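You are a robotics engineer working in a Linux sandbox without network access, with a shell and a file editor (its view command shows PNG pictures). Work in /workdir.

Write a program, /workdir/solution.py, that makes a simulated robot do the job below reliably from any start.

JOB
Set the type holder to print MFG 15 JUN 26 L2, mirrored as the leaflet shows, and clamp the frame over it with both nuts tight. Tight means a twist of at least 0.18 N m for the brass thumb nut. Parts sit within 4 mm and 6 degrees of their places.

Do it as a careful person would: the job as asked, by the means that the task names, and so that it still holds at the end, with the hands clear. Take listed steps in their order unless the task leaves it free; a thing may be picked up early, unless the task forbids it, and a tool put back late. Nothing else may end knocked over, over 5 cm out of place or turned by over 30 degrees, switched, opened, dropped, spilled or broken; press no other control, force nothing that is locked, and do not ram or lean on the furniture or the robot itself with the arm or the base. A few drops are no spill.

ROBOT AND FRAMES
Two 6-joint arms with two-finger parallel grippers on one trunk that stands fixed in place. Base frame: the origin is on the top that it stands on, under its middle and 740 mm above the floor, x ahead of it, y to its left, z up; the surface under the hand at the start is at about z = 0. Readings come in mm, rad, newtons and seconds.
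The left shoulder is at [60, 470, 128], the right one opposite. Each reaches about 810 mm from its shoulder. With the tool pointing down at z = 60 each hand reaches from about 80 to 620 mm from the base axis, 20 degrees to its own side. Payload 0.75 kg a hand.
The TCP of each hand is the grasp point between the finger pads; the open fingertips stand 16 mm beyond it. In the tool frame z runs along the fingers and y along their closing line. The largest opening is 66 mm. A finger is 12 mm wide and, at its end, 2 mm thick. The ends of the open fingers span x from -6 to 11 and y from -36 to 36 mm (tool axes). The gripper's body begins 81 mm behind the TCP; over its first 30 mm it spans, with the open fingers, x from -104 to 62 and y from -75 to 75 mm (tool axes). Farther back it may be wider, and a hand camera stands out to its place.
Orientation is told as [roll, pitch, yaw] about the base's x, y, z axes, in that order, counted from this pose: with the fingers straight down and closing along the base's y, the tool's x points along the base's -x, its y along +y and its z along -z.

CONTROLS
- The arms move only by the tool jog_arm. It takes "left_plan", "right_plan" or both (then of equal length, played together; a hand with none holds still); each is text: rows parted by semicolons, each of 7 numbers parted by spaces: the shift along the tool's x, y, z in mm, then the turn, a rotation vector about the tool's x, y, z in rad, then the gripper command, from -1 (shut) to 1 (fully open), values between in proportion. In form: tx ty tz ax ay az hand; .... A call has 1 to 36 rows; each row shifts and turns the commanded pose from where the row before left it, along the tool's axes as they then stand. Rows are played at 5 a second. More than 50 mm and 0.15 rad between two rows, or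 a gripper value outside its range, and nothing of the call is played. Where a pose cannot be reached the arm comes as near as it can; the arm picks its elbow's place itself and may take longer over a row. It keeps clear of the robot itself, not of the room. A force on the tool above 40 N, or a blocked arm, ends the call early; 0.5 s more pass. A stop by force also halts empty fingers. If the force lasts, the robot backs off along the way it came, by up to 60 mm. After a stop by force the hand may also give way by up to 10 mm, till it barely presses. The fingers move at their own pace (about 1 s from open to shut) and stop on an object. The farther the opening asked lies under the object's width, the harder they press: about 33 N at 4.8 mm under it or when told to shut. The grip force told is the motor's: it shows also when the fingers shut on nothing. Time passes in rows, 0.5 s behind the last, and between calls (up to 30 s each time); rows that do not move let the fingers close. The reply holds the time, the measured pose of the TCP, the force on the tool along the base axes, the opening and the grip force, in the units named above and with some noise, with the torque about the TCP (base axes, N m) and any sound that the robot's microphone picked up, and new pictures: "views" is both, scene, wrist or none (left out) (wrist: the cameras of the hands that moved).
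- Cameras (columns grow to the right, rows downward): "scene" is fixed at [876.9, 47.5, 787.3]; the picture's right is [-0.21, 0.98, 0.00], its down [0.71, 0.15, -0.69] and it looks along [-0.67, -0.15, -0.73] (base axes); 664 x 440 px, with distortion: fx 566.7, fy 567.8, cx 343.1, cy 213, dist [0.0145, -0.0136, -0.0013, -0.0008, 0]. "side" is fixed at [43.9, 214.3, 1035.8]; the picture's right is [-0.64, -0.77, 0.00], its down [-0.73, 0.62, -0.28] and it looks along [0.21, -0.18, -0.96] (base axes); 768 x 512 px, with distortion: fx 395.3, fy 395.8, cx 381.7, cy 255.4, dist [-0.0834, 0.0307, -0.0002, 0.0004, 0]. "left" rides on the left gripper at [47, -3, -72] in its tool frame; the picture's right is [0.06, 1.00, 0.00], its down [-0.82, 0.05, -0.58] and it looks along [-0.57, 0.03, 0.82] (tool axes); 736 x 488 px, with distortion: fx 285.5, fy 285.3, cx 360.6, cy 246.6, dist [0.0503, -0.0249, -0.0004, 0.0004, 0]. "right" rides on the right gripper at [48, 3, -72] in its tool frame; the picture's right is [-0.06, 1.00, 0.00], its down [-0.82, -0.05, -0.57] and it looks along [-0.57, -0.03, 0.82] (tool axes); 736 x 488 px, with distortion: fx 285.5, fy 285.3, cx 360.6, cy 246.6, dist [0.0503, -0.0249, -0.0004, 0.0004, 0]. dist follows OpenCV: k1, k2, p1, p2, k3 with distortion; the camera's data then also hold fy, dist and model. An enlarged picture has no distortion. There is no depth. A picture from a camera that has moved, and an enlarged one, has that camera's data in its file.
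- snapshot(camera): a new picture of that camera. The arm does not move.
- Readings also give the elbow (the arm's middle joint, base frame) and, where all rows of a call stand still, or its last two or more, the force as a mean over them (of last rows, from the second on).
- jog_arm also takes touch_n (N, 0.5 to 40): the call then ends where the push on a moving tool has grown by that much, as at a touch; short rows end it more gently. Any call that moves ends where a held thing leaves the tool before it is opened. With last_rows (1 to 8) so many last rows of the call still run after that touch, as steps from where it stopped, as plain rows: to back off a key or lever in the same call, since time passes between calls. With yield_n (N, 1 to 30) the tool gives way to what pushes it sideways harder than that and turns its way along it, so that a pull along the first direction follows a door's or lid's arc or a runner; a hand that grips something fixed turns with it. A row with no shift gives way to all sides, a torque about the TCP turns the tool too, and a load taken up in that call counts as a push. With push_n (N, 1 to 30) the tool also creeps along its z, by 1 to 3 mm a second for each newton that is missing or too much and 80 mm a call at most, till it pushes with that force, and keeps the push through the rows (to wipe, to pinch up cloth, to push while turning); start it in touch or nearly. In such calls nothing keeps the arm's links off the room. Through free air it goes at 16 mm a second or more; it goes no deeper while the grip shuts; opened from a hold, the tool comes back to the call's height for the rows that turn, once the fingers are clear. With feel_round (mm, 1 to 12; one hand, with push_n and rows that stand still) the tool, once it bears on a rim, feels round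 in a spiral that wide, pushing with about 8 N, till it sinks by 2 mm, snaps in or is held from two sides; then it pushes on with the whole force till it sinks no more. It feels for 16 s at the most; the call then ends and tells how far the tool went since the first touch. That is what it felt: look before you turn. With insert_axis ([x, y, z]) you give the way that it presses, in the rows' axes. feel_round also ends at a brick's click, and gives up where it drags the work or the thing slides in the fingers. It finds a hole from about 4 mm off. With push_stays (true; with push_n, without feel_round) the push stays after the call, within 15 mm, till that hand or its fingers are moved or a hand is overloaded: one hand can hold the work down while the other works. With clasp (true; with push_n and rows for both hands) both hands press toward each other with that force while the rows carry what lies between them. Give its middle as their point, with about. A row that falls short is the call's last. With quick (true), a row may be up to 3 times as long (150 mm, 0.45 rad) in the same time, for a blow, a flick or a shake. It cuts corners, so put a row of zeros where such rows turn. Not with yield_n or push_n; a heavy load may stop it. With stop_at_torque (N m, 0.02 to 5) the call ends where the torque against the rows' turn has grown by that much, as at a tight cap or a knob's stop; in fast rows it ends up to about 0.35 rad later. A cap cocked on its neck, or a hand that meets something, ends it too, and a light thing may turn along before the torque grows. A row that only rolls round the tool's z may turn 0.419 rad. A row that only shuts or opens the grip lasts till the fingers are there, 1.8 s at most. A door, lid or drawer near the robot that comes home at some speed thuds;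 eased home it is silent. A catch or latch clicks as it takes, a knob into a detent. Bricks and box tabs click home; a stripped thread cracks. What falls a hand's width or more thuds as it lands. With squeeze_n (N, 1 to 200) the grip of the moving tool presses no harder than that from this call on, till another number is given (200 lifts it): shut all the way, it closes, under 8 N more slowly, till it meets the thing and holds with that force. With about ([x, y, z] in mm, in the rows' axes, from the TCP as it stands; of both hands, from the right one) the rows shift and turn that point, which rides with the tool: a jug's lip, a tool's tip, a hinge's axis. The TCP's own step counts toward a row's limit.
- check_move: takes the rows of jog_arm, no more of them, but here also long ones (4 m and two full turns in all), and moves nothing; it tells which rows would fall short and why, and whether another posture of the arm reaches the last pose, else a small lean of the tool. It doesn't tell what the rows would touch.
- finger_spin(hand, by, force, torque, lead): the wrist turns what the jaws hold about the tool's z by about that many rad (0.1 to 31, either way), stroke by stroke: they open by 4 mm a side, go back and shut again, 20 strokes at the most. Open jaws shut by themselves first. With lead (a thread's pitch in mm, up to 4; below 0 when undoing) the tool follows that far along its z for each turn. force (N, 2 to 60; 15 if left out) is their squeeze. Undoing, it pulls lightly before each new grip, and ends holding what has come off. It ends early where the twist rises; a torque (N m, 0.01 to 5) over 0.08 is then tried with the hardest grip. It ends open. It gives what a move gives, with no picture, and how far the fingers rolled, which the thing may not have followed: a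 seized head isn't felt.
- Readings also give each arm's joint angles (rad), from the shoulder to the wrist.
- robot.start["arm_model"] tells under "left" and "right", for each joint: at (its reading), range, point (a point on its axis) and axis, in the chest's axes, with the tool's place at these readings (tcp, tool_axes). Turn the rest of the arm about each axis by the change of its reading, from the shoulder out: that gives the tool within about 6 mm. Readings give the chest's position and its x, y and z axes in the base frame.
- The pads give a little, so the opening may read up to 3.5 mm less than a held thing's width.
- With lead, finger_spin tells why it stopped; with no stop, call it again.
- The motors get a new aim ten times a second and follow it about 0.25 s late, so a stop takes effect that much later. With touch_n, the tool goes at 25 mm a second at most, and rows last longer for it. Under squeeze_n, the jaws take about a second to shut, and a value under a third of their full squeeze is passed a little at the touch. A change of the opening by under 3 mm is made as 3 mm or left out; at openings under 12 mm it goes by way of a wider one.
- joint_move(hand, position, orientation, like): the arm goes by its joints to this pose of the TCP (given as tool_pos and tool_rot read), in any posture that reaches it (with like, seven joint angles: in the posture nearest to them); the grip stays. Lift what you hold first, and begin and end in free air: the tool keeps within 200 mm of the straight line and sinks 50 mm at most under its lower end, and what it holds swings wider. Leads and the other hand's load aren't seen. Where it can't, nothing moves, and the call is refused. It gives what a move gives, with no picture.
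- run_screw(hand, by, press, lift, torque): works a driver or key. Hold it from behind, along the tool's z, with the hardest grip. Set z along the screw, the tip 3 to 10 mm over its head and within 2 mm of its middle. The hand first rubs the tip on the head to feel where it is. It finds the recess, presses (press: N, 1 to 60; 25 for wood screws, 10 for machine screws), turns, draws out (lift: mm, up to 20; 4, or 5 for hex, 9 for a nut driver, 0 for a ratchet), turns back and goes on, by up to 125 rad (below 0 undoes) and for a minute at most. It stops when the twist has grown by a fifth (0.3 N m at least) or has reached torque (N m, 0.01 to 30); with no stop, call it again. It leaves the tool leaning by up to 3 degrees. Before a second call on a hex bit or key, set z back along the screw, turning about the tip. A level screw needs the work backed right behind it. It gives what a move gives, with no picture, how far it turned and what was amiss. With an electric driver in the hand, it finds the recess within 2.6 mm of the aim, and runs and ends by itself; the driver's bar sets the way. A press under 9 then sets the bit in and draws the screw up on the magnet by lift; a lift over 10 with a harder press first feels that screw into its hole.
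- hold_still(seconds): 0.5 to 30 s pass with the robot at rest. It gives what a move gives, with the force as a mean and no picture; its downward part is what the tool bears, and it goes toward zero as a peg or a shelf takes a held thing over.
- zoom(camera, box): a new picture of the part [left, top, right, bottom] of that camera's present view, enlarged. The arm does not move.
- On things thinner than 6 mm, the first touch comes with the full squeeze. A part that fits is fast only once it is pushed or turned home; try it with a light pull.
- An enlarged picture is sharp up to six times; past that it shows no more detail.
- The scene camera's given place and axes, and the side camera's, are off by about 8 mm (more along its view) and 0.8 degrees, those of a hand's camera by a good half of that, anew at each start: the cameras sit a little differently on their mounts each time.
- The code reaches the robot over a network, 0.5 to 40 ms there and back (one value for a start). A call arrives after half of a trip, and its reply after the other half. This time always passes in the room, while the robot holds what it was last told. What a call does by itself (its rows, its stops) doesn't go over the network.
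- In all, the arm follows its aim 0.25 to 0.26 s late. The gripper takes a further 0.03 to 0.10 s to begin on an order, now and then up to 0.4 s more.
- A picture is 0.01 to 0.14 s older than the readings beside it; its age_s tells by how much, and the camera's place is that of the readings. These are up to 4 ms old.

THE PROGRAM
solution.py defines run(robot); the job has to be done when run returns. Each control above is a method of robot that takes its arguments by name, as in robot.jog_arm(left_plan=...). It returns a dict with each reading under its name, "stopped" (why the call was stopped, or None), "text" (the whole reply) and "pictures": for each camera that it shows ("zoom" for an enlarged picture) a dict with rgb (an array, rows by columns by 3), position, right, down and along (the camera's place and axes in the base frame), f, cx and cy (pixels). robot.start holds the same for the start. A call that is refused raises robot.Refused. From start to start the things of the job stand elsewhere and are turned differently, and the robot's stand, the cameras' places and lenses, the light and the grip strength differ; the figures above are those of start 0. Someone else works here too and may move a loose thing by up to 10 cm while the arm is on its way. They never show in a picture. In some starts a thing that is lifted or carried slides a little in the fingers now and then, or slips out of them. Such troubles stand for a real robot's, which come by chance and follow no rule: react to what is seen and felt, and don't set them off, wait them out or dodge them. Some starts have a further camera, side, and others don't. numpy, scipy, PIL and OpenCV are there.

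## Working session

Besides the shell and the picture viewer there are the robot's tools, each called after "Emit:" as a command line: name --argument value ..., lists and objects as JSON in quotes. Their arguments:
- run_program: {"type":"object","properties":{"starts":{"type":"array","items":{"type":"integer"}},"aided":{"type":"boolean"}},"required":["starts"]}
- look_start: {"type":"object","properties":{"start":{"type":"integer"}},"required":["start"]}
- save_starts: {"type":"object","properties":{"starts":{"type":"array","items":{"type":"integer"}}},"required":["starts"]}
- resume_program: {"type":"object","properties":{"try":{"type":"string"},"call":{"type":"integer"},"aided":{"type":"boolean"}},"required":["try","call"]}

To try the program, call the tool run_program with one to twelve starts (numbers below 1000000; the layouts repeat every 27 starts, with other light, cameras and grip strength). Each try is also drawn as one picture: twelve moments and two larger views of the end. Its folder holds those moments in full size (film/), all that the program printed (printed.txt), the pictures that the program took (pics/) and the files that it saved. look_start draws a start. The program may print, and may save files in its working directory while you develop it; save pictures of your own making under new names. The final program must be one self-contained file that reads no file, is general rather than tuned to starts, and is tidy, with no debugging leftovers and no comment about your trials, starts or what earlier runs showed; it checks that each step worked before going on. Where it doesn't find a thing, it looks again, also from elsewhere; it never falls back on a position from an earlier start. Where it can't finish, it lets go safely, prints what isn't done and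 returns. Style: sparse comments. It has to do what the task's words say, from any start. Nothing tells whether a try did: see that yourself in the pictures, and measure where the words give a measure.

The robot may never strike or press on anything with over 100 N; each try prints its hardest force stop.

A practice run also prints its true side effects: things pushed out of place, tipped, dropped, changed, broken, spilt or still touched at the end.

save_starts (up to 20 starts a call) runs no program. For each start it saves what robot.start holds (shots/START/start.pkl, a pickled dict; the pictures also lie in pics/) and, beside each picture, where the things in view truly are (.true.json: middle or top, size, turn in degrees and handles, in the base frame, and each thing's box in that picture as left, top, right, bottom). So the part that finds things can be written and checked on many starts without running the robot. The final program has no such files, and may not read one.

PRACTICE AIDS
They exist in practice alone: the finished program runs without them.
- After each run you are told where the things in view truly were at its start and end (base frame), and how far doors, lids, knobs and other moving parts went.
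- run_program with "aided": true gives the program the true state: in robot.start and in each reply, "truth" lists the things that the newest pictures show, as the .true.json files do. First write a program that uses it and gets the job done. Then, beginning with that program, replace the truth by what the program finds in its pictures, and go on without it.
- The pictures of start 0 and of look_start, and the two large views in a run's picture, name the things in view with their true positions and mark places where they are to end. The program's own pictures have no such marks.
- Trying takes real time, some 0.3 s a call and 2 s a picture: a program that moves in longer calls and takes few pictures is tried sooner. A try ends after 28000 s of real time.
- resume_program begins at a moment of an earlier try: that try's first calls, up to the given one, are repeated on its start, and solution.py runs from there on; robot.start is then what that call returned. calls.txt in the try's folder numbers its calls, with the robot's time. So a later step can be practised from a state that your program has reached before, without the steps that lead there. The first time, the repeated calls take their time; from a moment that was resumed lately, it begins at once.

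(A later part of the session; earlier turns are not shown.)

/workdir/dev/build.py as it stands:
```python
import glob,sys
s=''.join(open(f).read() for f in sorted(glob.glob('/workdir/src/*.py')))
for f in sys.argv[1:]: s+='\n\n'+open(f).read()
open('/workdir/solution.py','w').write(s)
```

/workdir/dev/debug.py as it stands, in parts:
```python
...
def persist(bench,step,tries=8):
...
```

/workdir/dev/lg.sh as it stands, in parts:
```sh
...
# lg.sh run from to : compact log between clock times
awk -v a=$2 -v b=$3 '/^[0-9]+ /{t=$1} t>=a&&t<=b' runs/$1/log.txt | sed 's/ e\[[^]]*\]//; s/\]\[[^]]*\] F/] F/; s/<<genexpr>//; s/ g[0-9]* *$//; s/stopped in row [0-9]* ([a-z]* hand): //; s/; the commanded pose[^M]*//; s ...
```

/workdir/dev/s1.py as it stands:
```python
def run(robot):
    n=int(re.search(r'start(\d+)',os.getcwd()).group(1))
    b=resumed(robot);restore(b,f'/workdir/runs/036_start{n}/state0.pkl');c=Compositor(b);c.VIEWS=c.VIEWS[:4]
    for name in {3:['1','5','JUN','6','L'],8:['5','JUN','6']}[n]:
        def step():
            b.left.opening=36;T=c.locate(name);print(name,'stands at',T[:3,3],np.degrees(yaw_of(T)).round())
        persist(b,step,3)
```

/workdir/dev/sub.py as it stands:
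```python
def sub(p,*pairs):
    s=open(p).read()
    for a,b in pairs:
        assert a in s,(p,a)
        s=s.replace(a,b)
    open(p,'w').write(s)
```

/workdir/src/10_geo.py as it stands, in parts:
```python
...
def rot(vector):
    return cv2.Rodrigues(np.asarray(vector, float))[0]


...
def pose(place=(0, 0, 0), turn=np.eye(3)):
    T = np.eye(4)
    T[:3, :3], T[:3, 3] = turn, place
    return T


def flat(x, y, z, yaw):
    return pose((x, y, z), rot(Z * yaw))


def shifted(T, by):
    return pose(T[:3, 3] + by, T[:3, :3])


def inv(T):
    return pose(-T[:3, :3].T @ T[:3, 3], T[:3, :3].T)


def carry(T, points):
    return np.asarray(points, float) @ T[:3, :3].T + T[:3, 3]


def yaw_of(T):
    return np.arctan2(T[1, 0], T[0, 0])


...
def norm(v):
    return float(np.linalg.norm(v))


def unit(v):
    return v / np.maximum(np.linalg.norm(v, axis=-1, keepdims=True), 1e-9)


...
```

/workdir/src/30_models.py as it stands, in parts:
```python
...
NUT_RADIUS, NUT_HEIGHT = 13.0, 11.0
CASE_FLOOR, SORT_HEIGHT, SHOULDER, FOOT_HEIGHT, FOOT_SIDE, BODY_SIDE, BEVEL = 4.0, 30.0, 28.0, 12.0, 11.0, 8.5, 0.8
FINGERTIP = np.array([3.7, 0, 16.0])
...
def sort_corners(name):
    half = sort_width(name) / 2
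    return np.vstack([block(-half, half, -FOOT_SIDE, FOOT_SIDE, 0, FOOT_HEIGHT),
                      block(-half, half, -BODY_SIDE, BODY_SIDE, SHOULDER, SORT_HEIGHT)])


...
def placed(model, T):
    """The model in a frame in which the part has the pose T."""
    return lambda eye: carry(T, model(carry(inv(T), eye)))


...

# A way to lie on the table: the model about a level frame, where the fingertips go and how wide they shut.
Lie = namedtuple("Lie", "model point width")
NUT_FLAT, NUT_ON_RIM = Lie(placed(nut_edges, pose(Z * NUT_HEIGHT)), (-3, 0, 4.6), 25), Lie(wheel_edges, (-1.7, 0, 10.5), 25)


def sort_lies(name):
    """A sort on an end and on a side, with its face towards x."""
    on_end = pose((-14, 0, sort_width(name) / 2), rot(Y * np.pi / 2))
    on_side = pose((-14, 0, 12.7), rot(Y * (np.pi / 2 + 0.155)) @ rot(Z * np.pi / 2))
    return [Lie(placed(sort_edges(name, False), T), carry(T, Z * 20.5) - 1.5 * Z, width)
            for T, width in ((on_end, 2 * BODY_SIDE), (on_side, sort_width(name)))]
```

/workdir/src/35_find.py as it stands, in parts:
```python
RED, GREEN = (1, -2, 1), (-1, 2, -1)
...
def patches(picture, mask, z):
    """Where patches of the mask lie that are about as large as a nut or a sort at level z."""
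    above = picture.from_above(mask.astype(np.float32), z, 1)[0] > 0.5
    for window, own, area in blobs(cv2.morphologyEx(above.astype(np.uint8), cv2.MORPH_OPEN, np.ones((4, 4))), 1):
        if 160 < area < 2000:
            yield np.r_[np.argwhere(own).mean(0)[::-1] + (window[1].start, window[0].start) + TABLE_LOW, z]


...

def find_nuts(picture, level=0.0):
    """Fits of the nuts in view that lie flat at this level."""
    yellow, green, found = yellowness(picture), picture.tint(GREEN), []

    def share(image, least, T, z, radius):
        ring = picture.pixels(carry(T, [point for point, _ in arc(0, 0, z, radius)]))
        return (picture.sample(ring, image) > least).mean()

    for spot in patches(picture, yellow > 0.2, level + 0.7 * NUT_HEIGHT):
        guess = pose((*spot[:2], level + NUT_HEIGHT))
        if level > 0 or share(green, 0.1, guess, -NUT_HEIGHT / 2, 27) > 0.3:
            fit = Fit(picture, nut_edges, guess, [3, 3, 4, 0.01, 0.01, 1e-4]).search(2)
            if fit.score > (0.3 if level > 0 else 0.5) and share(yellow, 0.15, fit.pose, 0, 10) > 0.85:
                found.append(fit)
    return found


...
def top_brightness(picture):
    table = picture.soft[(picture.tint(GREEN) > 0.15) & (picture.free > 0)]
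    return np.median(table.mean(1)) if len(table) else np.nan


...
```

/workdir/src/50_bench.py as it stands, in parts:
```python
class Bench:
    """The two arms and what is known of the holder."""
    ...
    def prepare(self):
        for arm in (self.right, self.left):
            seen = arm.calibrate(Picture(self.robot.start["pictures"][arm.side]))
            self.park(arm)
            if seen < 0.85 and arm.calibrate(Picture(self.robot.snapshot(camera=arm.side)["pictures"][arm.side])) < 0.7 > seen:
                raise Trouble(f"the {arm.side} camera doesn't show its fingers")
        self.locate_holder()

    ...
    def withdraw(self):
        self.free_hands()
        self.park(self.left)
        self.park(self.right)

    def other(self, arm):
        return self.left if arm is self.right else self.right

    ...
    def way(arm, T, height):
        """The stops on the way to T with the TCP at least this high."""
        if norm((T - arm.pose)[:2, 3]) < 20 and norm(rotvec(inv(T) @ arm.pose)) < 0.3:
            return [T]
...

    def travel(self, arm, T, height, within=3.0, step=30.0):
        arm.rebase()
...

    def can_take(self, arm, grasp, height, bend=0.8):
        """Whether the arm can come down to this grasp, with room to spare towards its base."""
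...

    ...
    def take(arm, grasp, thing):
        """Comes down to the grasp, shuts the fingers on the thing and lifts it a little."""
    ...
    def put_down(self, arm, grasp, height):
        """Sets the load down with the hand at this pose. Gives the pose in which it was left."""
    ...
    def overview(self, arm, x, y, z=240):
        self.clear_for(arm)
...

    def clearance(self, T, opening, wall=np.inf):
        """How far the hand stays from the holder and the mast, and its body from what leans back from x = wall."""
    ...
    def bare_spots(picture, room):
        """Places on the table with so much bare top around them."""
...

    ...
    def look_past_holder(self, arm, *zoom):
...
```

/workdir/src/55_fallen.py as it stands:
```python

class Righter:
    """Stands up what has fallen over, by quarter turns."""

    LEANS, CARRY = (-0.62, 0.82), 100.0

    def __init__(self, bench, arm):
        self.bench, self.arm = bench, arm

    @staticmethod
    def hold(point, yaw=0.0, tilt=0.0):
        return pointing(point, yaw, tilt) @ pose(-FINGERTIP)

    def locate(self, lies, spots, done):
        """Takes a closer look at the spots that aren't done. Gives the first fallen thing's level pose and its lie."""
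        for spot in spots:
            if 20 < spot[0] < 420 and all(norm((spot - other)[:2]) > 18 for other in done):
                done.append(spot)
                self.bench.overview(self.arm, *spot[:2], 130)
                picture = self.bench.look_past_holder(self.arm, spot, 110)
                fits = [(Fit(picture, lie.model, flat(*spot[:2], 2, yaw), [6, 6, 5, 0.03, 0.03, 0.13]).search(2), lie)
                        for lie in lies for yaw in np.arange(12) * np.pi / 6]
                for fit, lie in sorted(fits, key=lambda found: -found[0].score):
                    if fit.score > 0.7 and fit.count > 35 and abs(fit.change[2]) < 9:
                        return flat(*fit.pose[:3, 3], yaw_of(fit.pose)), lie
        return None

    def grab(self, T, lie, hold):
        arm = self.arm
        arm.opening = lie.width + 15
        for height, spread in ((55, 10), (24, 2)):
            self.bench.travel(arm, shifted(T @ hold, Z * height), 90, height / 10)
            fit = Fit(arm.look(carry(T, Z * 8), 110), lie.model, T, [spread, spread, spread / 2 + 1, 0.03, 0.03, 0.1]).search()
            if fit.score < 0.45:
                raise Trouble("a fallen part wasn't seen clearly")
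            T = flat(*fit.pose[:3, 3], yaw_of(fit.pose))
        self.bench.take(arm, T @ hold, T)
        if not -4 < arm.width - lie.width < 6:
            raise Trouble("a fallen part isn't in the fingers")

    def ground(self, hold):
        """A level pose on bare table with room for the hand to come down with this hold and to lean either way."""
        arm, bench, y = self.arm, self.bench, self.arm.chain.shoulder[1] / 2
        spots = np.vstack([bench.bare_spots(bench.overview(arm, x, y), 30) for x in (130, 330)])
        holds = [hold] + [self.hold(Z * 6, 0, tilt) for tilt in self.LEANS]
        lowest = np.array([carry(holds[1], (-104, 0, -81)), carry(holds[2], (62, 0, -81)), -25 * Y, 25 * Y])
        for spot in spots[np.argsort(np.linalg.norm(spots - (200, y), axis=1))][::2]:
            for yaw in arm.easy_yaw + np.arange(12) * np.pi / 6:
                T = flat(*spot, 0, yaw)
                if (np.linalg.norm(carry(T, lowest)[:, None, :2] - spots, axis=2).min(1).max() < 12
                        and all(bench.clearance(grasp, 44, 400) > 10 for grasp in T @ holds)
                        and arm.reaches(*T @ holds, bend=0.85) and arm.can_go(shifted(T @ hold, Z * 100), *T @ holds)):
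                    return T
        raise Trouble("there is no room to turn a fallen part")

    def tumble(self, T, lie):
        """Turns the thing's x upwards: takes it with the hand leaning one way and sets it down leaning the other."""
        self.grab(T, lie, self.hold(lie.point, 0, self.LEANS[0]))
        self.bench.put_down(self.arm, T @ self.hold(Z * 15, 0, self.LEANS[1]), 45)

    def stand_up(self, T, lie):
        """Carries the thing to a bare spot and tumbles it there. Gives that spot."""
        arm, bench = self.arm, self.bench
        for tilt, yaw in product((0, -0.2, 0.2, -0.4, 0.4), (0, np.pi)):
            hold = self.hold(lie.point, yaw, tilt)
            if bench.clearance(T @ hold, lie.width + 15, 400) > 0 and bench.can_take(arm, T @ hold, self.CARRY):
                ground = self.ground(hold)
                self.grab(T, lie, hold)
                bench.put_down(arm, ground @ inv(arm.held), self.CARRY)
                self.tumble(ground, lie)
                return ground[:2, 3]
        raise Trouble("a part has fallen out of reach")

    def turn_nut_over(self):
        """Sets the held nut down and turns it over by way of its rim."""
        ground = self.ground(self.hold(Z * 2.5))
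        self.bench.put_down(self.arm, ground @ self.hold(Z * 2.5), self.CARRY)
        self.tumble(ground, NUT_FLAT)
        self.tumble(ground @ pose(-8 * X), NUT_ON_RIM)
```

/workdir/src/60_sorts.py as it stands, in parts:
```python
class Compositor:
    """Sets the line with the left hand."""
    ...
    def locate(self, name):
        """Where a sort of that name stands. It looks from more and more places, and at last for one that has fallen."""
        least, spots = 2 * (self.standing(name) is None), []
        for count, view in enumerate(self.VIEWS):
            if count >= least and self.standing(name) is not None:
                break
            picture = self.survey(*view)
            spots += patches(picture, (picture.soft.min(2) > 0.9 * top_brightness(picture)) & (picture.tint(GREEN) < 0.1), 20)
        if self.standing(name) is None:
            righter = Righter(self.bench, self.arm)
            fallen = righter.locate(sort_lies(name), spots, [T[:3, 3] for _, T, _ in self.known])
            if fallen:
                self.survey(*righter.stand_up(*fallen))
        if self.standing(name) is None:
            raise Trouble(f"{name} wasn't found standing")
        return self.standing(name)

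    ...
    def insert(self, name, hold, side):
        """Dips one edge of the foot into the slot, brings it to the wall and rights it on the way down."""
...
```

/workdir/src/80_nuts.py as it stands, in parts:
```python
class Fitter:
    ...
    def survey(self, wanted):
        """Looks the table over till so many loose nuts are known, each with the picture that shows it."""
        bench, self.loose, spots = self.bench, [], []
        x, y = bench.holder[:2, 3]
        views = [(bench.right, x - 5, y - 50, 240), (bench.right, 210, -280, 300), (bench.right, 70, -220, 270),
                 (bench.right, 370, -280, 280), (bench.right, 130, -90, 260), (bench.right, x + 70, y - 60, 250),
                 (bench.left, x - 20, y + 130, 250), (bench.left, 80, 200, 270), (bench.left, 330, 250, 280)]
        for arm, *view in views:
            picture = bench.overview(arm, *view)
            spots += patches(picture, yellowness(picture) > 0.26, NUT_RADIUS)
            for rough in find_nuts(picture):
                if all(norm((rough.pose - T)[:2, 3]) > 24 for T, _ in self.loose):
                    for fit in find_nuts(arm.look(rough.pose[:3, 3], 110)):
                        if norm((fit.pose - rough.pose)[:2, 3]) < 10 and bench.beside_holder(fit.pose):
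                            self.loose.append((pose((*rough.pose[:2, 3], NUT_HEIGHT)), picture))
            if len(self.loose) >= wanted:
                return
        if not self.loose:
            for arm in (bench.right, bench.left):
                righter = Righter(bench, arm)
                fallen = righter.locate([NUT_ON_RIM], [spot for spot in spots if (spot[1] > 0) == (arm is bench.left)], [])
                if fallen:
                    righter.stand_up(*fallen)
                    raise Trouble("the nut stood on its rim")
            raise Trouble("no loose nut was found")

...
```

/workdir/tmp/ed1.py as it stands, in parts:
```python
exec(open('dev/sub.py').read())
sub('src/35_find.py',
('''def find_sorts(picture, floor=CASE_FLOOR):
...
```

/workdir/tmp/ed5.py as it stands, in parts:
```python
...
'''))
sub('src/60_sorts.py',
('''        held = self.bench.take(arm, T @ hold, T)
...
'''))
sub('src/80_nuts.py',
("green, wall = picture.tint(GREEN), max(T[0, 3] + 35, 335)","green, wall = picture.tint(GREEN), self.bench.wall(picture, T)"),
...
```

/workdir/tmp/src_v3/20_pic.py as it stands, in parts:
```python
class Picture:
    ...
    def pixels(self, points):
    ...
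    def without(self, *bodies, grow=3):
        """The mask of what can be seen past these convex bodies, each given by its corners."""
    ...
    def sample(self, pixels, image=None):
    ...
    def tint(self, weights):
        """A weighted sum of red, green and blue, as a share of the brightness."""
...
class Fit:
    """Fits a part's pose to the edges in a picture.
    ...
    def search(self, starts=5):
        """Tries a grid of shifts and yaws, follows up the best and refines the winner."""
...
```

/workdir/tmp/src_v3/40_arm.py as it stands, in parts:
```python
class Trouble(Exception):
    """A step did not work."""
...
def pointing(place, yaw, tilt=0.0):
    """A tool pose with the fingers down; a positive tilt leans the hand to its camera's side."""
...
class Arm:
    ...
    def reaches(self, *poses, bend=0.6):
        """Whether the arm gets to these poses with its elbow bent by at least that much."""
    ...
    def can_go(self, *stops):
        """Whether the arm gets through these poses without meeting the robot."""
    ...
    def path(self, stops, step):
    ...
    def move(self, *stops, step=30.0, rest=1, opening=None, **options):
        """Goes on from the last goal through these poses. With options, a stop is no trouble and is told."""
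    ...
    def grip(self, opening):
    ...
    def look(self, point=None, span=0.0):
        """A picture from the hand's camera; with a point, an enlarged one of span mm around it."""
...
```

Emit:
resume_program --try "036_start3" --call 274

```text
start 3: the program ran to its end; ended at 836 s after 642 calls; force stops 2, the hardest at 43 N; side effects: none; picture: runs/041_start3/film.png
truly, at the start (base frame, mm): mfg type middle [346.0, 297.0, 19.0], turned -97.0 degrees; figure one type middle [228.0, 253.0, 19.0], turned -97.0 degrees; figure five type middle [276.0, 188.0, 19.0], turned -97.0 degrees; june type middle [297.0, 361.0, 19.0], turned -97.0 degrees; figure two type middle [242.0, 368.0, 19.0], turned -97.0 degrees; figure six type middle [332.0, 181.0, 19.0], turned -97.0 degrees; letter l type middle [290.0, 303.0, 19.0], turned -97.0 degrees; figure two type middle [339.0, 239.0, 19.0], turned -97.0 degrees; clamp frame middle [311.0, -349.0, 17.0], turned -59.0 degrees; brass thumb nut middle [339.0, -58.0, 6.0], turned 25.0 degrees; brass thumb nut middle [341.0, -112.0, 6.0], turned 76.0 degrees; figure three type middle [353.0, 354.0, 19.0], turned -97.0 degrees; july type middle [283.0, 246.0, 19.0], turned -97.0 degrees; leaflet middle [552.0, 34.0, 133.0], turned -92.0 degrees; type case middle [287.0, 275.0, 6.0], turned -97.0 degrees; figure seven type middle [235.0, 310.0, 19.0], turned -97.0 degrees
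truly, at the end (base frame, mm): mfg type middle [338.0, 290.0, 19.0], turned -93.0 degrees; figure one type middle [152.0, 236.0, 15.0], turned 86.0 degrees; figure five type middle [134.0, 160.0, 15.0], turned 90.0 degrees; june type middle [140.0, 208.0, 15.0], turned 89.0 degrees; figure two type middle [233.0, 371.0, 19.0], turned -94.0 degrees; figure six type middle [109.0, 251.0, 15.0], turned 1.0 degrees; letter l type middle [306.0, 326.0, 11.0], turned -116.0 degrees; figure two type middle [344.0, 242.0, 19.0], turned -96.0 degrees; clamp frame middle [311.0, -349.0, 17.0], turned -59.0 degrees; brass thumb nut middle [339.0, -58.0, 6.0], turned 25.0 degrees; brass thumb nut middle [341.0, -112.0, 6.0], turned 76.0 degrees; frame rest middle [311.0, -349.0, 7.0], turned -59.0 degrees; exp type middle [236.0, 183.0, 19.0], turned -98.0 degrees; type case middle [290.0, 276.0, 6.0], turned -96.0 degrees; figure seven type middle [238.0, 310.0, 19.0], turned -96.0 degrees; figure three type middle [355.0, 357.0, 19.0], turned -96.0 degrees
261 settle<take  the force on the tool passed its limit  [206. 192.  49.]
261  the left hand: stopped in row 3 (left hand): the force on th
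300 settle<take  the force on the tool passed its limit  [206. 190.  47.]
300  the left hand: stopped in row 3 (left hand): the force on th
1 stands at [157.2 237.7   4. ] -90.0
411  a fallen part wasn't seen clearly
450  the fingers didn't get to their place
486  the fingers didn't get to their place
563  JUN wasn't found standing
JUN stands at [148.8 214.7   4. ] 90.0
6 stands at [116.8 259.3   4. ] 0.0
791  L wasn't found standing
814  there is no room to turn a fallen part
836  there is no room to turn a fallen part
```

Emit:
resume_program --try "036_start8" --call 211

```text
start 8: the program ran to its end; ended at 440 s after 252 calls; force stops 0; side effects: none; picture: runs/042_start8/film.png
truly, at the start (base frame, mm): mfg type middle [224.0, 245.0, 19.0], turned -94.0 degrees; figure one type middle [108.0, 195.0, 19.0], turned -94.0 degrees; figure five type middle [160.0, 133.0, 19.0], turned -94.0 degrees; june type middle [172.0, 306.0, 19.0], turned -94.0 degrees; figure two type middle [116.0, 310.0, 19.0], turned -94.0 degrees; figure six type middle [215.0, 129.0, 19.0], turned -94.0 degrees; letter l type middle [168.0, 249.0, 19.0], turned -94.0 degrees; figure two type middle [219.0, 187.0, 19.0], turned -94.0 degrees; clamp frame middle [268.0, -306.0, 17.0], turned -120.0 degrees; brass thumb nut middle [154.0, 1.0, 6.0], turned -175.0 degrees; brass thumb nut middle [357.0, -94.0, 6.0], turned -69.0 degrees; leaflet middle [529.0, 22.0, 133.0], turned -93.0 degrees; july type middle [164.0, 191.0, 19.0], turned -94.0 degrees; exp type middle [104.0, 137.0, 19.0], turned -94.0 degrees; figure three type middle [228.0, 303.0, 19.0], turned -94.0 degrees; type case middle [166.0, 220.0, 6.0], turned -94.0 degrees
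truly, at the end (base frame, mm): mfg type middle [227.0, 268.0, 19.0], turned -91.0 degrees; figure one type middle [108.0, 198.0, 19.0], turned -95.0 degrees; figure five type middle [148.0, 111.0, 11.0], turned 61.0 degrees; june type middle [166.0, 137.0, 22.0], turned 76.0 degrees; figure two type middle [116.0, 309.0, 19.0], turned -94.0 degrees; figure six type middle [340.0, 234.0, 15.0], turned 92.0 degrees; letter l type middle [175.0, 249.0, 19.0], turned -94.0 degrees; figure two type middle [220.0, 186.0, 19.0], turned -94.0 degrees; clamp frame middle [268.0, -306.0, 17.0], turned -120.0 degrees; brass thumb nut middle [154.0, -1.0, 6.0], turned -180.0 degrees; brass thumb nut middle [357.0, -94.0, 6.0], turned -69.0 degrees; july type middle [165.0, 42.0, 10.0], turned 53.0 degrees; frame rest middle [268.0, -306.0, 7.0], turned -120.0 degrees; exp type middle [104.0, 136.0, 19.0], turned -94.0 degrees; leaflet middle [529.0, 22.0, 133.0], turned -93.0 degrees; type case middle [166.0, 219.0, 6.0], turned -94.0 degrees
281  5 wasn't found standing
311  5 wasn't found standing
346  5 wasn't found standing
363  a part has fallen out of reach
405  the left hand can't reach [330. 210. 100.]
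440  a part has fallen out of reach
6 stands at [354.6 228.1   4. ] 90.0
```

```bash
cd /workdir && grep -v "lower<\|settle<\|travel<overview\|locate<\|rise<" runs/042_start8/log.txt | sed 's/ e\[[^]]*\]//; s/\]\[[^]]*\] F/] F/; s/ g[0-9]* *$//; s/\[ */[/g' | tr -s ' ' | cut -c1-140 | head -70
```

```text
## step 
227 l travel<grab at[114.9 31.3 74.9] miss[4.4 3.7 -0.2] F[-0.2 -1.8 3.5] w31.8
 fit105 grab<stand_up s1.00 n92 d[2.5 0.3 1. ][-2.3 -0. -0.6] H:[-77.5 -120.8 -36.5] [-0.9 3. -148.6]
229 l travel<grab at[108.6 29.9 44.8] miss[-0.4 0.4 -0.3] F[0.9 -1.5 3.4] w31.8
 fit106 grab<stand_up s1.00 n89 d[1.1 0.8 -0.2][-2.6 0.2 -0.2] H:[-78. -122. -36.6] [-0.6 3.4 -148.8]
233 l take<grab at[108.8 30.1 20.3] miss[1. 0. -0.6] F[0.1 -1.4 3.8] w15.9
234 l take<grab at[108.9 30.9 34.9] miss[1.1 0.8 -0. ] F[1. -0.2 -5. ] w15.9
241 l travel<put_down at[329.5 214. 43.9] miss[-0.5 -6. 3.8] F[1.1 0.3 3.4] w15.9
250 l put_down<stand_up at[332. 221.8 22.9] miss[0.9 0.2 1.8] F[-1.2 0.8 -3.1] w31.8
254 l travel<grab at[329.4 208.5 70.2] miss[-0.6 -2.7 -1.2] F[1.4 -0.7 2.7] w31.8
 fit107 grab<tumble s0.93 n89 d[-2. 7.9 0.1][-0.1 1.4 1.7] H:[-287.4 104.1 -35.9] [-0.1 1.4 1.3]
255 l travel<grab at[337.6 213.5 41.1] miss[-0.9 0.2 0.5] F[0.5 -1.5 3.4] w31.8
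 fit108 grab<tumble s0.85 n90 d[-0. -1.4 2.4][1.5 0.4 -0.3] H:[-287.3 102.6 -33.5] [1.5 0.4 1. ]
261 l take<grab at[336.9 213.5 17.9] miss[-0. 0.2 -1.1] F[-4.4 5.4 0.8] w15.9
262 l take<grab at[336.8 213.8 29.8] miss[-0.1 0.6 -3.2] F[-0.5 -0.4 -5.4] w15.9
266 l travel<put_down at[328.4 239.6 48.6] miss[-1.6 0.4 1.9] F[1.3 -0.8 3.2] w15.9
275 l put_down<tumble at[328.7 239.5 30.1] miss[0.3 -0.1 1.4] F[-2.7 0.7 0.5] w31.8
!! 5 wasn't found standing
!!! 5 wasn't found standing
282 l free_hands<persist at[329.3 229.6 218.8] miss[-0.7 -0.4 -1.2] F[-3.1 4.8 -3. ] w35.7
## step 
!! 5 wasn't found standing
!!! 5 wasn't found standing
## step 
!! 5 wasn't found standing
!!! 5 wasn't found standing
## step 
!! a part has fallen out of reach
!!! a part has fallen out of reach
## step 
397 l travel<grab at[164.2 44.8 79.7] miss[3.9 4. 1.1] F[1.1 -1.2 2.5] w50.7
 fit591 grab<stand_up s0.98 n173 d[1.6 -1.3 0.3][-1.7 1.3 -0.6] H:[-93.1 -67.4 -36.1] [0.5 2.6 -128.4]
399 l travel<grab at[159. 42.6 47.4] miss[-0.8 -0.3 -0.6] F[-0.5 0.1 2.8] w50.7
 fit592 grab<stand_up s0.96 n170 d[1.1 1.4 -0.1][-1.5 1.4 -0.1] H:[-92.7 -69.1 -36.2] [0.7 2.5 -128.5]
404 l take<grab at[157.7 42.6 22.8] miss[-0.4 0. -1.1] F[-1. 2.4 2.8] w35.1
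405 l take<grab at[158. 42.3 35.7] miss[-0.1 -0.3 -2.2] F[-1.5 -0.6 -4.9] w35.1
!! the left hand can't reach [330. 210. 100.]
!!! the left hand can't reach [330. 210. 100.]
406 l travel<put_down at[157.6 41.6 42.5] miss[-0.4 -1.1 0.7] F[-0.3 -2.8 -3.8] w35.1
414 l put_down<free_hands at[158.5 41.5 24.2] miss[0.9 -0.1 2.4] F[1.3 -3. -2.5] w51.0
## step 
!! a part has fallen out of reach
!!! a part has fallen out of reach
## step 
```

View /workdir/runs/041_start3/film.png

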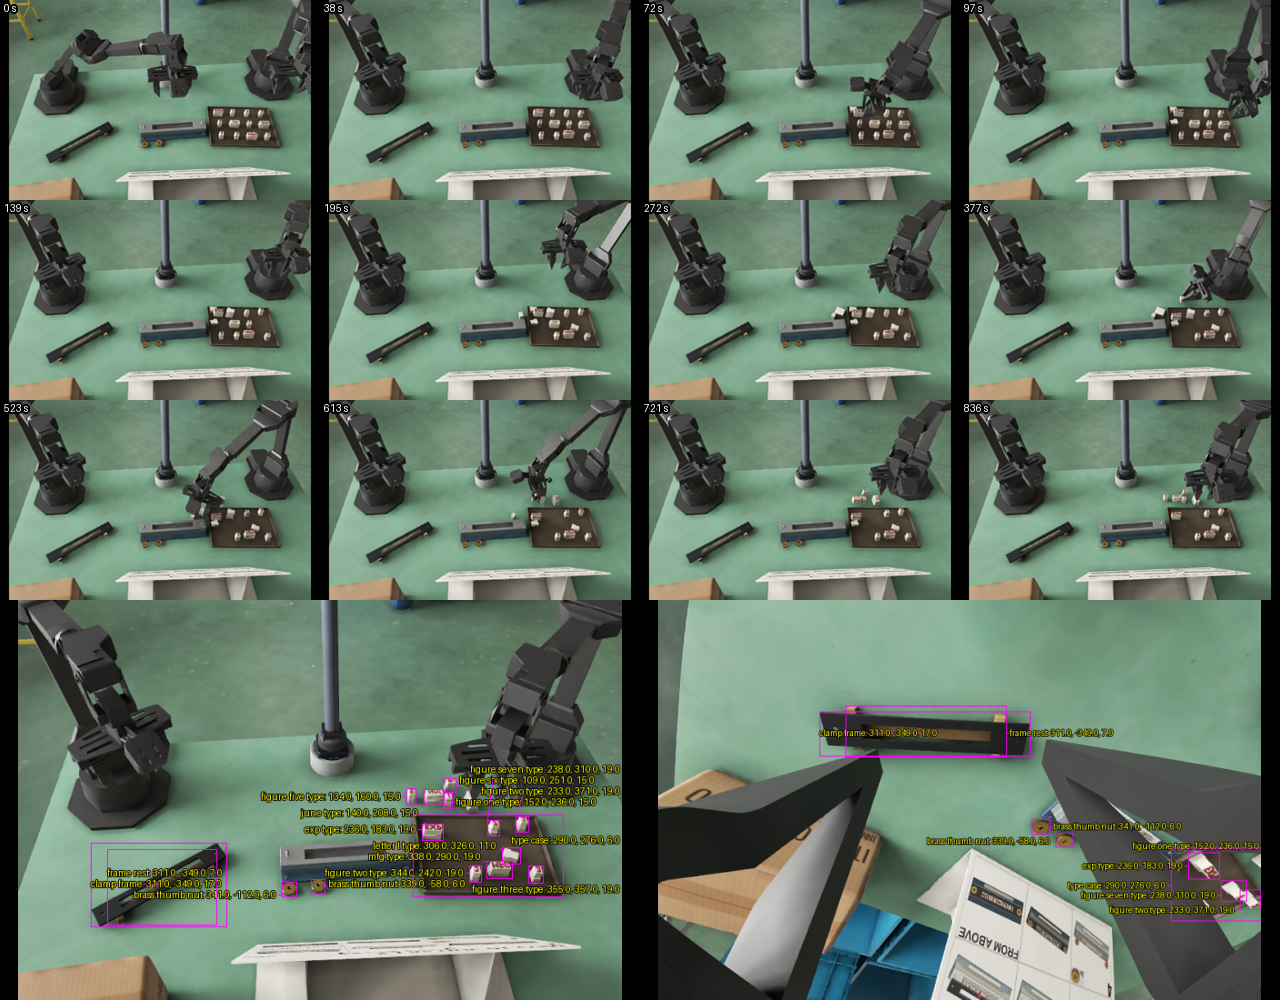

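```bash
cd /workdir && python3 - <<'EOF'
import sys; sys.path.insert(0,'dev')
from sub import sub
sub('src/30_models.py',
("""# A way to lie on the table: the model about a level frame, where the fingertips go and how wide they shut.
Lie = namedtuple("Lie", "model point width")
NUT_FLAT, NUT_ON_RIM = Lie(placed(nut_edges, pose(Z * NUT_HEIGHT)), (-3, 0, 4.6), 25), Lie(wheel_edges, (-1.7, 0, 10.5), 25)
""","""# A way to lie on the table: the model about a level frame, where the fingertips go, and the size along y and x.
Lie = namedtuple("Lie", "model point width length")
NUT_FLAT = Lie(placed(nut_edges, pose(Z * NUT_HEIGHT)), (-3, 0, 4.6), 25, 25)
NUT_ON_RIM = Lie(wheel_edges, (-1.7, 0, 10.5), 25, NUT_HEIGHT)
"""),("carry(T, Z * 20.5) - 1.5 * Z, width)","carry(T, Z * 20.5) - 1.5 * Z, width, SORT_HEIGHT)"))
sub('src/35_find.py',("""def find_nuts(""","""def pale(picture):
    return (picture.soft.min(2) > 0.9 * top_brightness(picture)) & (picture.tint(GREEN) < 0.1)


def find_nuts("""))
sub('src/60_sorts.py',("""            spots += patches(picture, (picture.soft.min(2) > 0.9 * top_brightness(picture)) & (picture.tint(GREEN) < 0.1), 20)
""","""            picture.free = picture.without(*(carry(T, sort_corners(seen)) for seen, T, _ in self.known))
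            spots += patches(picture, pale(picture), 20)
"""),("""            righter = Righter(self.bench, self.arm)
            fallen = righter.locate(sort_lies(name), spots, [T[:3, 3] for _, T, _ in self.known])
            if fallen:
                self.survey(*righter.stand_up(*fallen))
""","""            spots = [spot for spot in spots if all(norm((spot - T[:3, 3])[:2]) > 14 for _, T, _ in self.known)]
            ground = Righter(self.bench, self.arm).rescue(sort_lies(name), spots)
            if ground is not None:
                self.survey(*ground[:2, 3])
"""))
sub('src/80_nuts.py',("""                righter = Righter(bench, arm)
                fallen = righter.locate([NUT_ON_RIM], [spot for spot in spots if (spot[1] > 0) == (arm is bench.left)], [])
                if fallen:
                    righter.stand_up(*fallen)
                    raise""","""                near = [spot for spot in spots if (spot[1] > 0) == (arm is bench.left)]
                if Righter(bench, arm).rescue([NUT_ON_RIM], near) is not None:
                    raise"""))
open('src/55_fallen.py','w').write('''

class Righter:
    """Stands up what has fallen over, by quarter turns."""

    LEANS, CARRY = (-0.62, 0.82), 100.0

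    def __init__(self, bench, arm):
        self.bench, self.arm = bench, arm

    @staticmethod
    def hold(point, yaw=0.0, tilt=0.0):
        return pointing(point, yaw, tilt) @ pose(-FINGERTIP)

    def rescue(self, lies, spots):
        """Takes a closer look at the spots and tumbles the first thing that lies so. Gives where it then is."""
        for k, spot in enumerate(spots):
            if 20 < spot[0] < 420 and all(norm(spot - other) > 12 for other in spots[:k]):
                self.bench.overview(self.arm, *spot[:2], 130)
                picture = self.bench.look_past_holder(self.arm, spot, 120)
                fits = [(Fit(picture, lie.model, flat(*spot[:2], 2, yaw), [6, 6, 5, 0.03, 0.03, 0.13]).search(2), lie)
                        for lie in lies for yaw in np.arange(12) * np.pi / 6]
                for fit, lie in sorted(fits, key=lambda found: -found[0].score):
                    if fit.score > 0.7 and fit.count > 35 and abs(fit.change[2]) < 9:
                        return self.stand_up(flat(*fit.pose[:3, 3], yaw_of(fit.pose)), lie, picture)
        return None

    def stand_up(self, T, lie, picture):
        """Carries the thing to a bare spot, by the grip with the most room for the fingers, and tumbles it there."""
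        arm, bench, taken = self.arm, self.bench, pale(picture).astype(np.float32)
        grips = []
        for tilt, turns in product((0, -0.2, 0.2, -0.4, 0.4), range(4)):
            width, point = (lie.length, Z * lie.point[2]) if turns % 2 else (lie.width, lie.point)
            hold = self.hold(point, turns * np.pi / 2, tilt)
            landing = [(x, side * (width / 2 + y), 10) for x in (-3, 4, 10) for y in (8, 13, 18) for side in (-1, 1)]
            crowding = picture.sample(picture.pixels(carry(T @ hold, landing)), taken).mean()
            grips.append((crowding + abs(tilt) + turns % 2 * (0.05 if bench.setbacks % 2 else -0.3) * -1, width, hold))
        for _, width, hold in sorted(grips, key=lambda grip: grip[0]):
            if bench.clearance(T @ hold, width + 14, 400) > 0 and bench.can_take(arm, T @ hold, self.CARRY):
                ground = self.ground(hold, shifted(T @ hold, Z * 90))
                self.grab(T, lie.model, hold, width)
                bench.put_down(arm, ground @ inv(arm.held), self.CARRY)
                self.tumble(ground, lie)
                return ground
        raise Trouble("a part has fallen out of reach")

    def turn_nut_over(self):
        """Sets the held nut down and turns it over by way of its rim."""
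        ground = self.ground(self.hold(Z * 2.5))
        self.bench.put_down(self.arm, ground @ self.hold(Z * 2.5), self.CARRY)
        self.tumble(ground, NUT_FLAT)
        self.tumble(ground @ pose(-8 * X), NUT_ON_RIM)

    def ground(self, hold, *before):
        """A level pose on bare table with room for the hand to come down with this hold and to lean either way."""
        arm, bench, y = self.arm, self.bench, self.arm.chain.shoulder[1] / 2
        spots = np.vstack([bench.bare_spots(bench.overview(arm, x, y), 30) for x in (130, 330)])
        holds = [hold] + [self.hold(Z * 6, 0, tilt) for tilt in self.LEANS]
        lowest = np.array([carry(holds[1], (-104, 0, -81)), carry(holds[2], (62, 0, -81)), -25 * Y, 25 * Y])
        for spot in spots[np.argsort(np.linalg.norm(spots - (200, y), axis=1))][::2]:
            for yaw in arm.easy_yaw + np.arange(12) * np.pi / 6:
                T = flat(*spot, 0, yaw)
                if (np.linalg.norm(carry(T, lowest)[:, None, :2] - spots, axis=2).min(1).max() < 12
                        and all(bench.clearance(grasp, 44, 400) > 10 for grasp in T @ holds)
                        and arm.reaches(*T @ holds, bend=0.85) and arm.can_go(*before, shifted(T @ hold, Z * 90), *T @ holds)):
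                    return T
        raise Trouble("there is no room to turn a fallen part")

    def grab(self, T, model, hold, width):
        arm = self.arm
        arm.opening = width + 14
        for height, spread in ((55, 10), (28, 2)):
            self.bench.travel(arm, shifted(T @ hold, Z * height), 90, height / 10)
            fit = Fit(arm.look(carry(T, Z * 8), 110), model, T, [spread, spread, spread / 2 + 1, 0.03, 0.03, 0.1]).search()
            if fit.score < 0.45:
                raise Trouble("a fallen part wasn't seen clearly")
            T = flat(*fit.pose[:3, 3], yaw_of(fit.pose))
        self.bench.take(arm, T @ hold, T)
        if not -4 < arm.width - width < 6:
            raise Trouble("a fallen part isn't in the fingers")

    def tumble(self, T, lie):
        """Turns the thing's x upwards: takes it with the hand leaning one way and sets it down leaning the other."""
        self.grab(T, lie.model, self.hold(lie.point, 0, self.LEANS[0]), lie.width)
        self.bench.put_down(self.arm, T @ self.hold(Z * 15, 0, self.LEANS[1]), 45)
''')
sub('src/55_fallen.py',("""            grips.append((crowding + abs(tilt) + turns % 2 * (0.05 if bench.setbacks % 2 else -0.3) * -1, width, hold))
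""","""            grips.append((crowding + abs(tilt) + 0.03 * (turns % 2) + bench.rng.uniform(0, 0.15) * bench.setbacks, width, hold))
"""))
EOF
python3 dev/build.py dev/resume.py dev/s1.py dev/debug.py
```

```text
(no output)
```

```bash
cd /workdir && cat > dev/s2.py <<'EOF'
import os
def run(robot):
    b=Bench(robot);b.prepare();c=Compositor(b);arm=b.left;rng=np.random.default_rng(int(os.getcwd().split('start')[1]))
    dropped=set();ins=c.insert
    def insert(name,hold,side):
        if len(b.row) not in dropped:
            dropped.add(len(b.row));P=arm.pose;up=rng.uniform(20,50)
            d=unit((b.holder[:3,3]-P[:3,3])*(1,1,0))*(up>40)*rng.uniform(20,70)
            arm.move(shifted(P,Z*up));G=pose(P[:3,3]+Z*up+d,rot(np.r_[rng.uniform(-.2,.2,2),0])@P[:3,:3])
            arm.move(G,opening=30,step=25,rest=3);arm.origin=None
            raise Trouble('dropped '+name)
        return ins(name,hold,side)
    c.insert=insert
    for k in range(8):
        if not persist(b,partial(c.step,k),5): break
    b.withdraw();print('row',len(b.row))
EOF
python3 dev/build.py dev/s2.py dev/debug.py
```

```text
(no output)
```

Emit:
run_program --starts '[2,5,12,17]'

```text
start 2: the program ran to its end; ended at 853 s after 778 calls; force stops 0; side effects: none; picture: runs/043_start2/film.png
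truly, at the start (base frame, mm): mfg type middle [318.0, 301.0, 19.0], turned -104.0 degrees; figure one type middle [195.0, 273.0, 19.0], turned -104.0 degrees; figure five type middle [234.0, 203.0, 19.0], turned -104.0 degrees; june type middle [278.0, 372.0, 19.0], turned -104.0 degrees; figure two type middle [224.0, 386.0, 19.0], turned -104.0 degrees; figure six type middle [289.0, 189.0, 19.0], turned -104.0 degrees; letter l type middle [263.0, 315.0, 19.0], turned -104.0 degrees; figure two type middle [303.0, 245.0, 19.0], turned -104.0 degrees; clamp frame middle [251.0, -351.0, 17.0], turned -74.0 degrees; brass thumb nut middle [150.0, 26.0, 6.0], turned -95.0 degrees; brass thumb nut middle [345.0, -379.0, 6.0], turned 29.0 degrees; leaflet middle [480.0, -97.0, 133.0], turned -84.0 degrees; figure three type middle [332.0, 358.0, 19.0], turned -104.0 degrees; july type middle [249.0, 259.0, 19.0], turned -104.0 degrees; type case middle [256.0, 287.0, 6.0], turned -104.0 degrees; figure seven type middle [209.0, 329.0, 19.0], turned -104.0 degrees
truly, at the end (base frame, mm): mfg type middle [235.0, -111.0, 39.0], turned -90.0 degrees; figure one type middle [235.0, -86.0, 39.0], turned -90.0 degrees; figure five type middle [235.0, -72.0, 39.0], turned -90.0 degrees; june type middle [235.0, -47.0, 39.0], turned -90.0 degrees; figure two type middle [280.0, 392.0, 14.0], turned -12.0 degrees; figure six type middle [235.0, -8.0, 39.0], turned -90.0 degrees; letter l type middle [235.0, 7.0, 39.0], turned -91.0 degrees; figure two type middle [235.0, -22.0, 39.0], turned -90.0 degrees; clamp frame middle [251.0, -351.0, 17.0], turned -74.0 degrees; brass thumb nut middle [150.0, 26.0, 6.0], turned -95.0 degrees; brass thumb nut middle [345.0,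 -379.0, 6.0], turned 29.0 degrees; figure seven type middle [210.0, 331.0, 19.0], turned -105.0 degrees; july type middle [249.0, 261.0, 19.0], turned -105.0 degrees; frame rest middle [251.0, -351.0, 7.0], turned -74.0 degrees; type case middle [256.0, 289.0, 6.0], turned -105.0 degrees; figure three type middle [333.0, 358.0, 19.0], turned -105.0 degrees
33  dropped MFG
98  dropped 1
155  dropped 5
220  dropped JUN
286  dropped 2
334  dropped 6
378  a fallen part wasn't seen clearly
522  dropped L
526  L isn't where it was
711  2 wasn't found standing
742  2 wasn't found standing
774  2 wasn't found standing
801  2 wasn't found standing
846  2 wasn't found standing
row 7

start 5: the program ran to its end; ended at 809 s after 725 calls; force stops 0; side effects: none; picture: runs/043_start5/film.png
truly, at the start (base frame, mm): mfg type middle [212.0, 273.0, 19.0], turned -60.0 degrees; figure one type middle [144.0, 167.0, 19.0], turned -60.0 degrees; figure five type middle [221.0, 145.0, 19.0], turned -60.0 degrees; june type middle [134.0, 295.0, 19.0], turned -60.0 degrees; figure two type middle [86.0, 267.0, 19.0], turned -60.0 degrees; figure six type middle [270.0, 173.0, 19.0], turned -60.0 degrees; letter l type middle [163.0, 245.0, 19.0], turned -60.0 degrees; figure two type middle [241.0, 223.0, 19.0], turned -60.0 degrees; clamp frame middle [402.0, -374.0, 17.0], turned -78.0 degrees; brass thumb nut middle [399.0, -24.0, 6.0], turned -3.0 degrees; brass thumb nut middle [167.0, -397.0, 6.0], turned 172.0 degrees; july type middle [192.0, 195.0, 19.0], turned -60.0 degrees; exp type middle [173.0, 117.0, 19.0], turned -60.0 degrees; type case middle [178.0, 220.0, 6.0], turned -60.0 degrees; figure seven type middle [115.0, 217.0, 19.0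], turned -60.0 degrees; figure three type middle [183.0, 323.0, 19.0], turned -60.0 degrees
truly, at the end (base frame, mm): mfg type middle [285.0, -111.0, 39.0], turned -90.0 degrees; figure one type middle [285.0, -86.0, 39.0], turned -90.0 degrees; figure five type middle [285.0, -72.0, 39.0], turned -90.0 degrees; june type middle [285.0, -47.0, 39.0], turned -90.0 degrees; figure two type middle [285.0, -22.0, 39.0], turned -90.0 degrees; figure six type middle [285.0, -8.0, 39.0], turned -90.0 degrees; letter l type middle [285.0, 6.0, 39.0], turned -90.0 degrees; figure two type middle [314.0, 231.0, 7.0], turned -88.0 degrees; clamp frame middle [402.0, -374.0, 17.0], turned -78.0 degrees; brass thumb nut middle [399.0, -24.0, 6.0], turned -3.0 degrees; brass thumb nut middle [167.0, -397.0, 6.0], turned 172.0 degrees; figure three type middle [183.0, 323.0, 19.0], turned -60.0 degrees; july type middle [189.0, 193.0, 19.0], turned -54.0 degrees; type case middle [178.0, 220.0, 6.0], turned -60.0 degrees; frame rest middle [402.0, -374.0, 7.0], turned -78.0 degrees; figure seven type middle [115.0, 217.0, 19.0], turned -60.0 degrees
22  MFG wasn't seen clearly
47  dropped MFG
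110  dropped 1
172  dropped 5
235  dropped JUN
298  dropped 2
364  dropped 6
424  dropped L
519  L wasn't found standing
660  dropped 2
700  there is no room to turn a fallen part
735  there is no room to turn a fallen part
770  there is no room to turn a fallen part
806  there is no room to turn a fallen part
row 7

start 12: the program ran to its end; ended at 525 s after 477 calls; force stops 0; side effects: none; picture: runs/043_start12/film.png
truly, at the start (base frame, mm): mfg type middle [283.0, 245.0, 19.0], turned -96.0 degrees; figure one type middle [165.0, 199.0, 19.0], turned -96.0 degrees; figure five type middle [215.0, 136.0, 19.0], turned -96.0 degrees; june type middle [233.0, 309.0, 19.0], turned -96.0 degrees; figure two type middle [178.0, 315.0, 19.0], turned -96.0 degrees; figure six type middle [270.0, 130.0, 19.0], turned -96.0 degrees; letter l type middle [227.0, 251.0, 19.0], turned -96.0 degrees; figure two type middle [277.0, 187.0, 19.0], turned -96.0 degrees; clamp frame middle [267.0, -286.0, 17.0], turned -115.0 degrees; brass thumb nut middle [55.0, -181.0, 6.0], turned 65.0 degrees; brass thumb nut middle [301.0, -8.0, 6.0], turned -39.0 degrees; figure three type middle [289.0, 303.0, 19.0], turned -96.0 degrees; leaflet middle [468.0, 30.0, 133.0], turned -92.0 degrees; july type middle [221.0, 193.0, 19.0], turned -96.0 degrees; type case middle [224.0, 222.0, 6.0], turned -96.0 degrees; figure seven type middle [172.0, 257.0, 19.0], turned -96.0 degrees
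truly, at the end (base frame, mm): mfg type middle [185.0, -111.0, 39.0], turned -90.0 degrees; figure one type middle [185.0, -86.0, 39.0], turned -90.0 degrees; figure five type middle [185.0, -72.0, 39.0], turned -90.0 degrees; june type middle [185.0, -47.0, 39.0], turned -90.0 degrees; figure two type middle [185.0, 21.0, 39.0], turned -90.0 degrees; figure six type middle [185.0, -8.0, 39.0], turned -90.0 degrees; letter l type middle [185.0, 7.0, 39.0], turned -90.0 degrees; figure two type middle [185.0, -22.0, 39.0], turned -90.0 degrees; clamp frame middle [267.0, -286.0, 17.0], turned -115.0 degrees; brass thumb nut middle [55.0, -181.0, 6.0], turned 65.0 degrees; brass thumb nut middle [301.0, -8.0, 6.0], turned -39.0 degrees; figure three type middle [289.0, 303.0, 19.0], turned -96.0 degrees; frame rest middle [267.0, -286.0, 7.0], turned -115.0 degrees; figure seven type middle [172.0, 257.0, 19.0], turned -96.0 degrees; type case middle [224.0, 222.0, 6.0], turned -96.0 degrees; july type middle [221.0, 193.0, 19.0], turned -96.0 degrees
32  dropped MFG
97  dropped 1
104  1 isn't where it was
107  1 isn't where it was
170  dropped 5
234  dropped JUN
299  dropped 2
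352  dropped 6
412  dropped L
474  dropped 2
row 8

start 17: the program ran to its end; ended at 620 s after 548 calls; force stops 0; side effects: none; picture: runs/043_start17/film.png
truly, at the start (base frame, mm): mfg type middle [299.0, 313.0, 19.0], turned -75.0 degrees; figure one type middle [205.0, 228.0, 19.0], turned -75.0 degrees; figure five type middle [275.0, 186.0, 19.0], turned -75.0 degrees; june type middle [229.0, 354.0, 19.0], turned -75.0 degrees; figure two type middle [175.0, 340.0, 19.0], turned -75.0 degrees; figure six type middle [329.0, 201.0, 19.0], turned -75.0 degrees; letter l type middle [244.0, 298.0, 19.0], turned -75.0 degrees; figure two type middle [314.0, 257.0, 19.0], turned -75.0 degrees; clamp frame middle [354.0, -308.0, 17.0], turned -88.0 degrees; brass thumb nut middle [183.0, -199.0, 6.0], turned -60.0 degrees; brass thumb nut middle [321.0, -69.0, 6.0], turned 88.0 degrees; leaflet middle [515.0, 16.0, 133.0], turned -90.0 degrees; figure three type middle [284.0, 369.0, 19.0], turned -75.0 degrees; exp type middle [220.0, 172.0, 19.0], turned -75.0 degrees; july type middle [260.0, 242.0, 19.0], turned -75.0 degrees; type case middle [252.0, 270.0, 6.0], turned -75.0 degrees
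truly, at the end (base frame, mm): mfg type middle [235.0, -111.0, 39.0], turned -90.0 degrees; figure one type middle [235.0, -86.0, 39.0], turned -90.0 degrees; figure five type middle [235.0, -72.0, 39.0], turned -90.0 degrees; june type middle [235.0, -47.0, 39.0], turned -90.0 degrees; figure two type middle [235.0, 22.0, 39.0], turned -90.0 degrees; figure six type middle [235.0, -8.0, 39.0], turned -90.0 degrees; letter l type middle [235.0, 6.0, 39.0], turned -90.0 degrees; figure two type middle [235.0, -22.0, 39.0], turned -90.0 degrees; clamp frame middle [354.0, -308.0, 17.0], turned -88.0 degrees; brass thumb nut middle [183.0, -199.0, 6.0], turned -60.0 degrees; brass thumb nut middle [321.0, -69.0, 6.0], turned 88.0 degrees; figure three type middle [284.0, 369.0, 19.0], turned -75.0 degrees; figure seven type middle [190.0, 284.0, 19.0], turned -75.0 degrees; july type middle [260.0, 242.0, 19.0], turned -75.0 degrees; type case middle [252.0, 270.0, 6.0], turned -75.0 degrees; frame rest middle [354.0, -308.0, 7.0], turned -88.0 degrees
32  dropped MFG
95  dropped 1
102  1 isn't where it was
105  1 isn't where it was
171  dropped 5
236  dropped JUN
299  dropped 2
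351  dropped 6
503  dropped L
565  dropped 2
row 8
```

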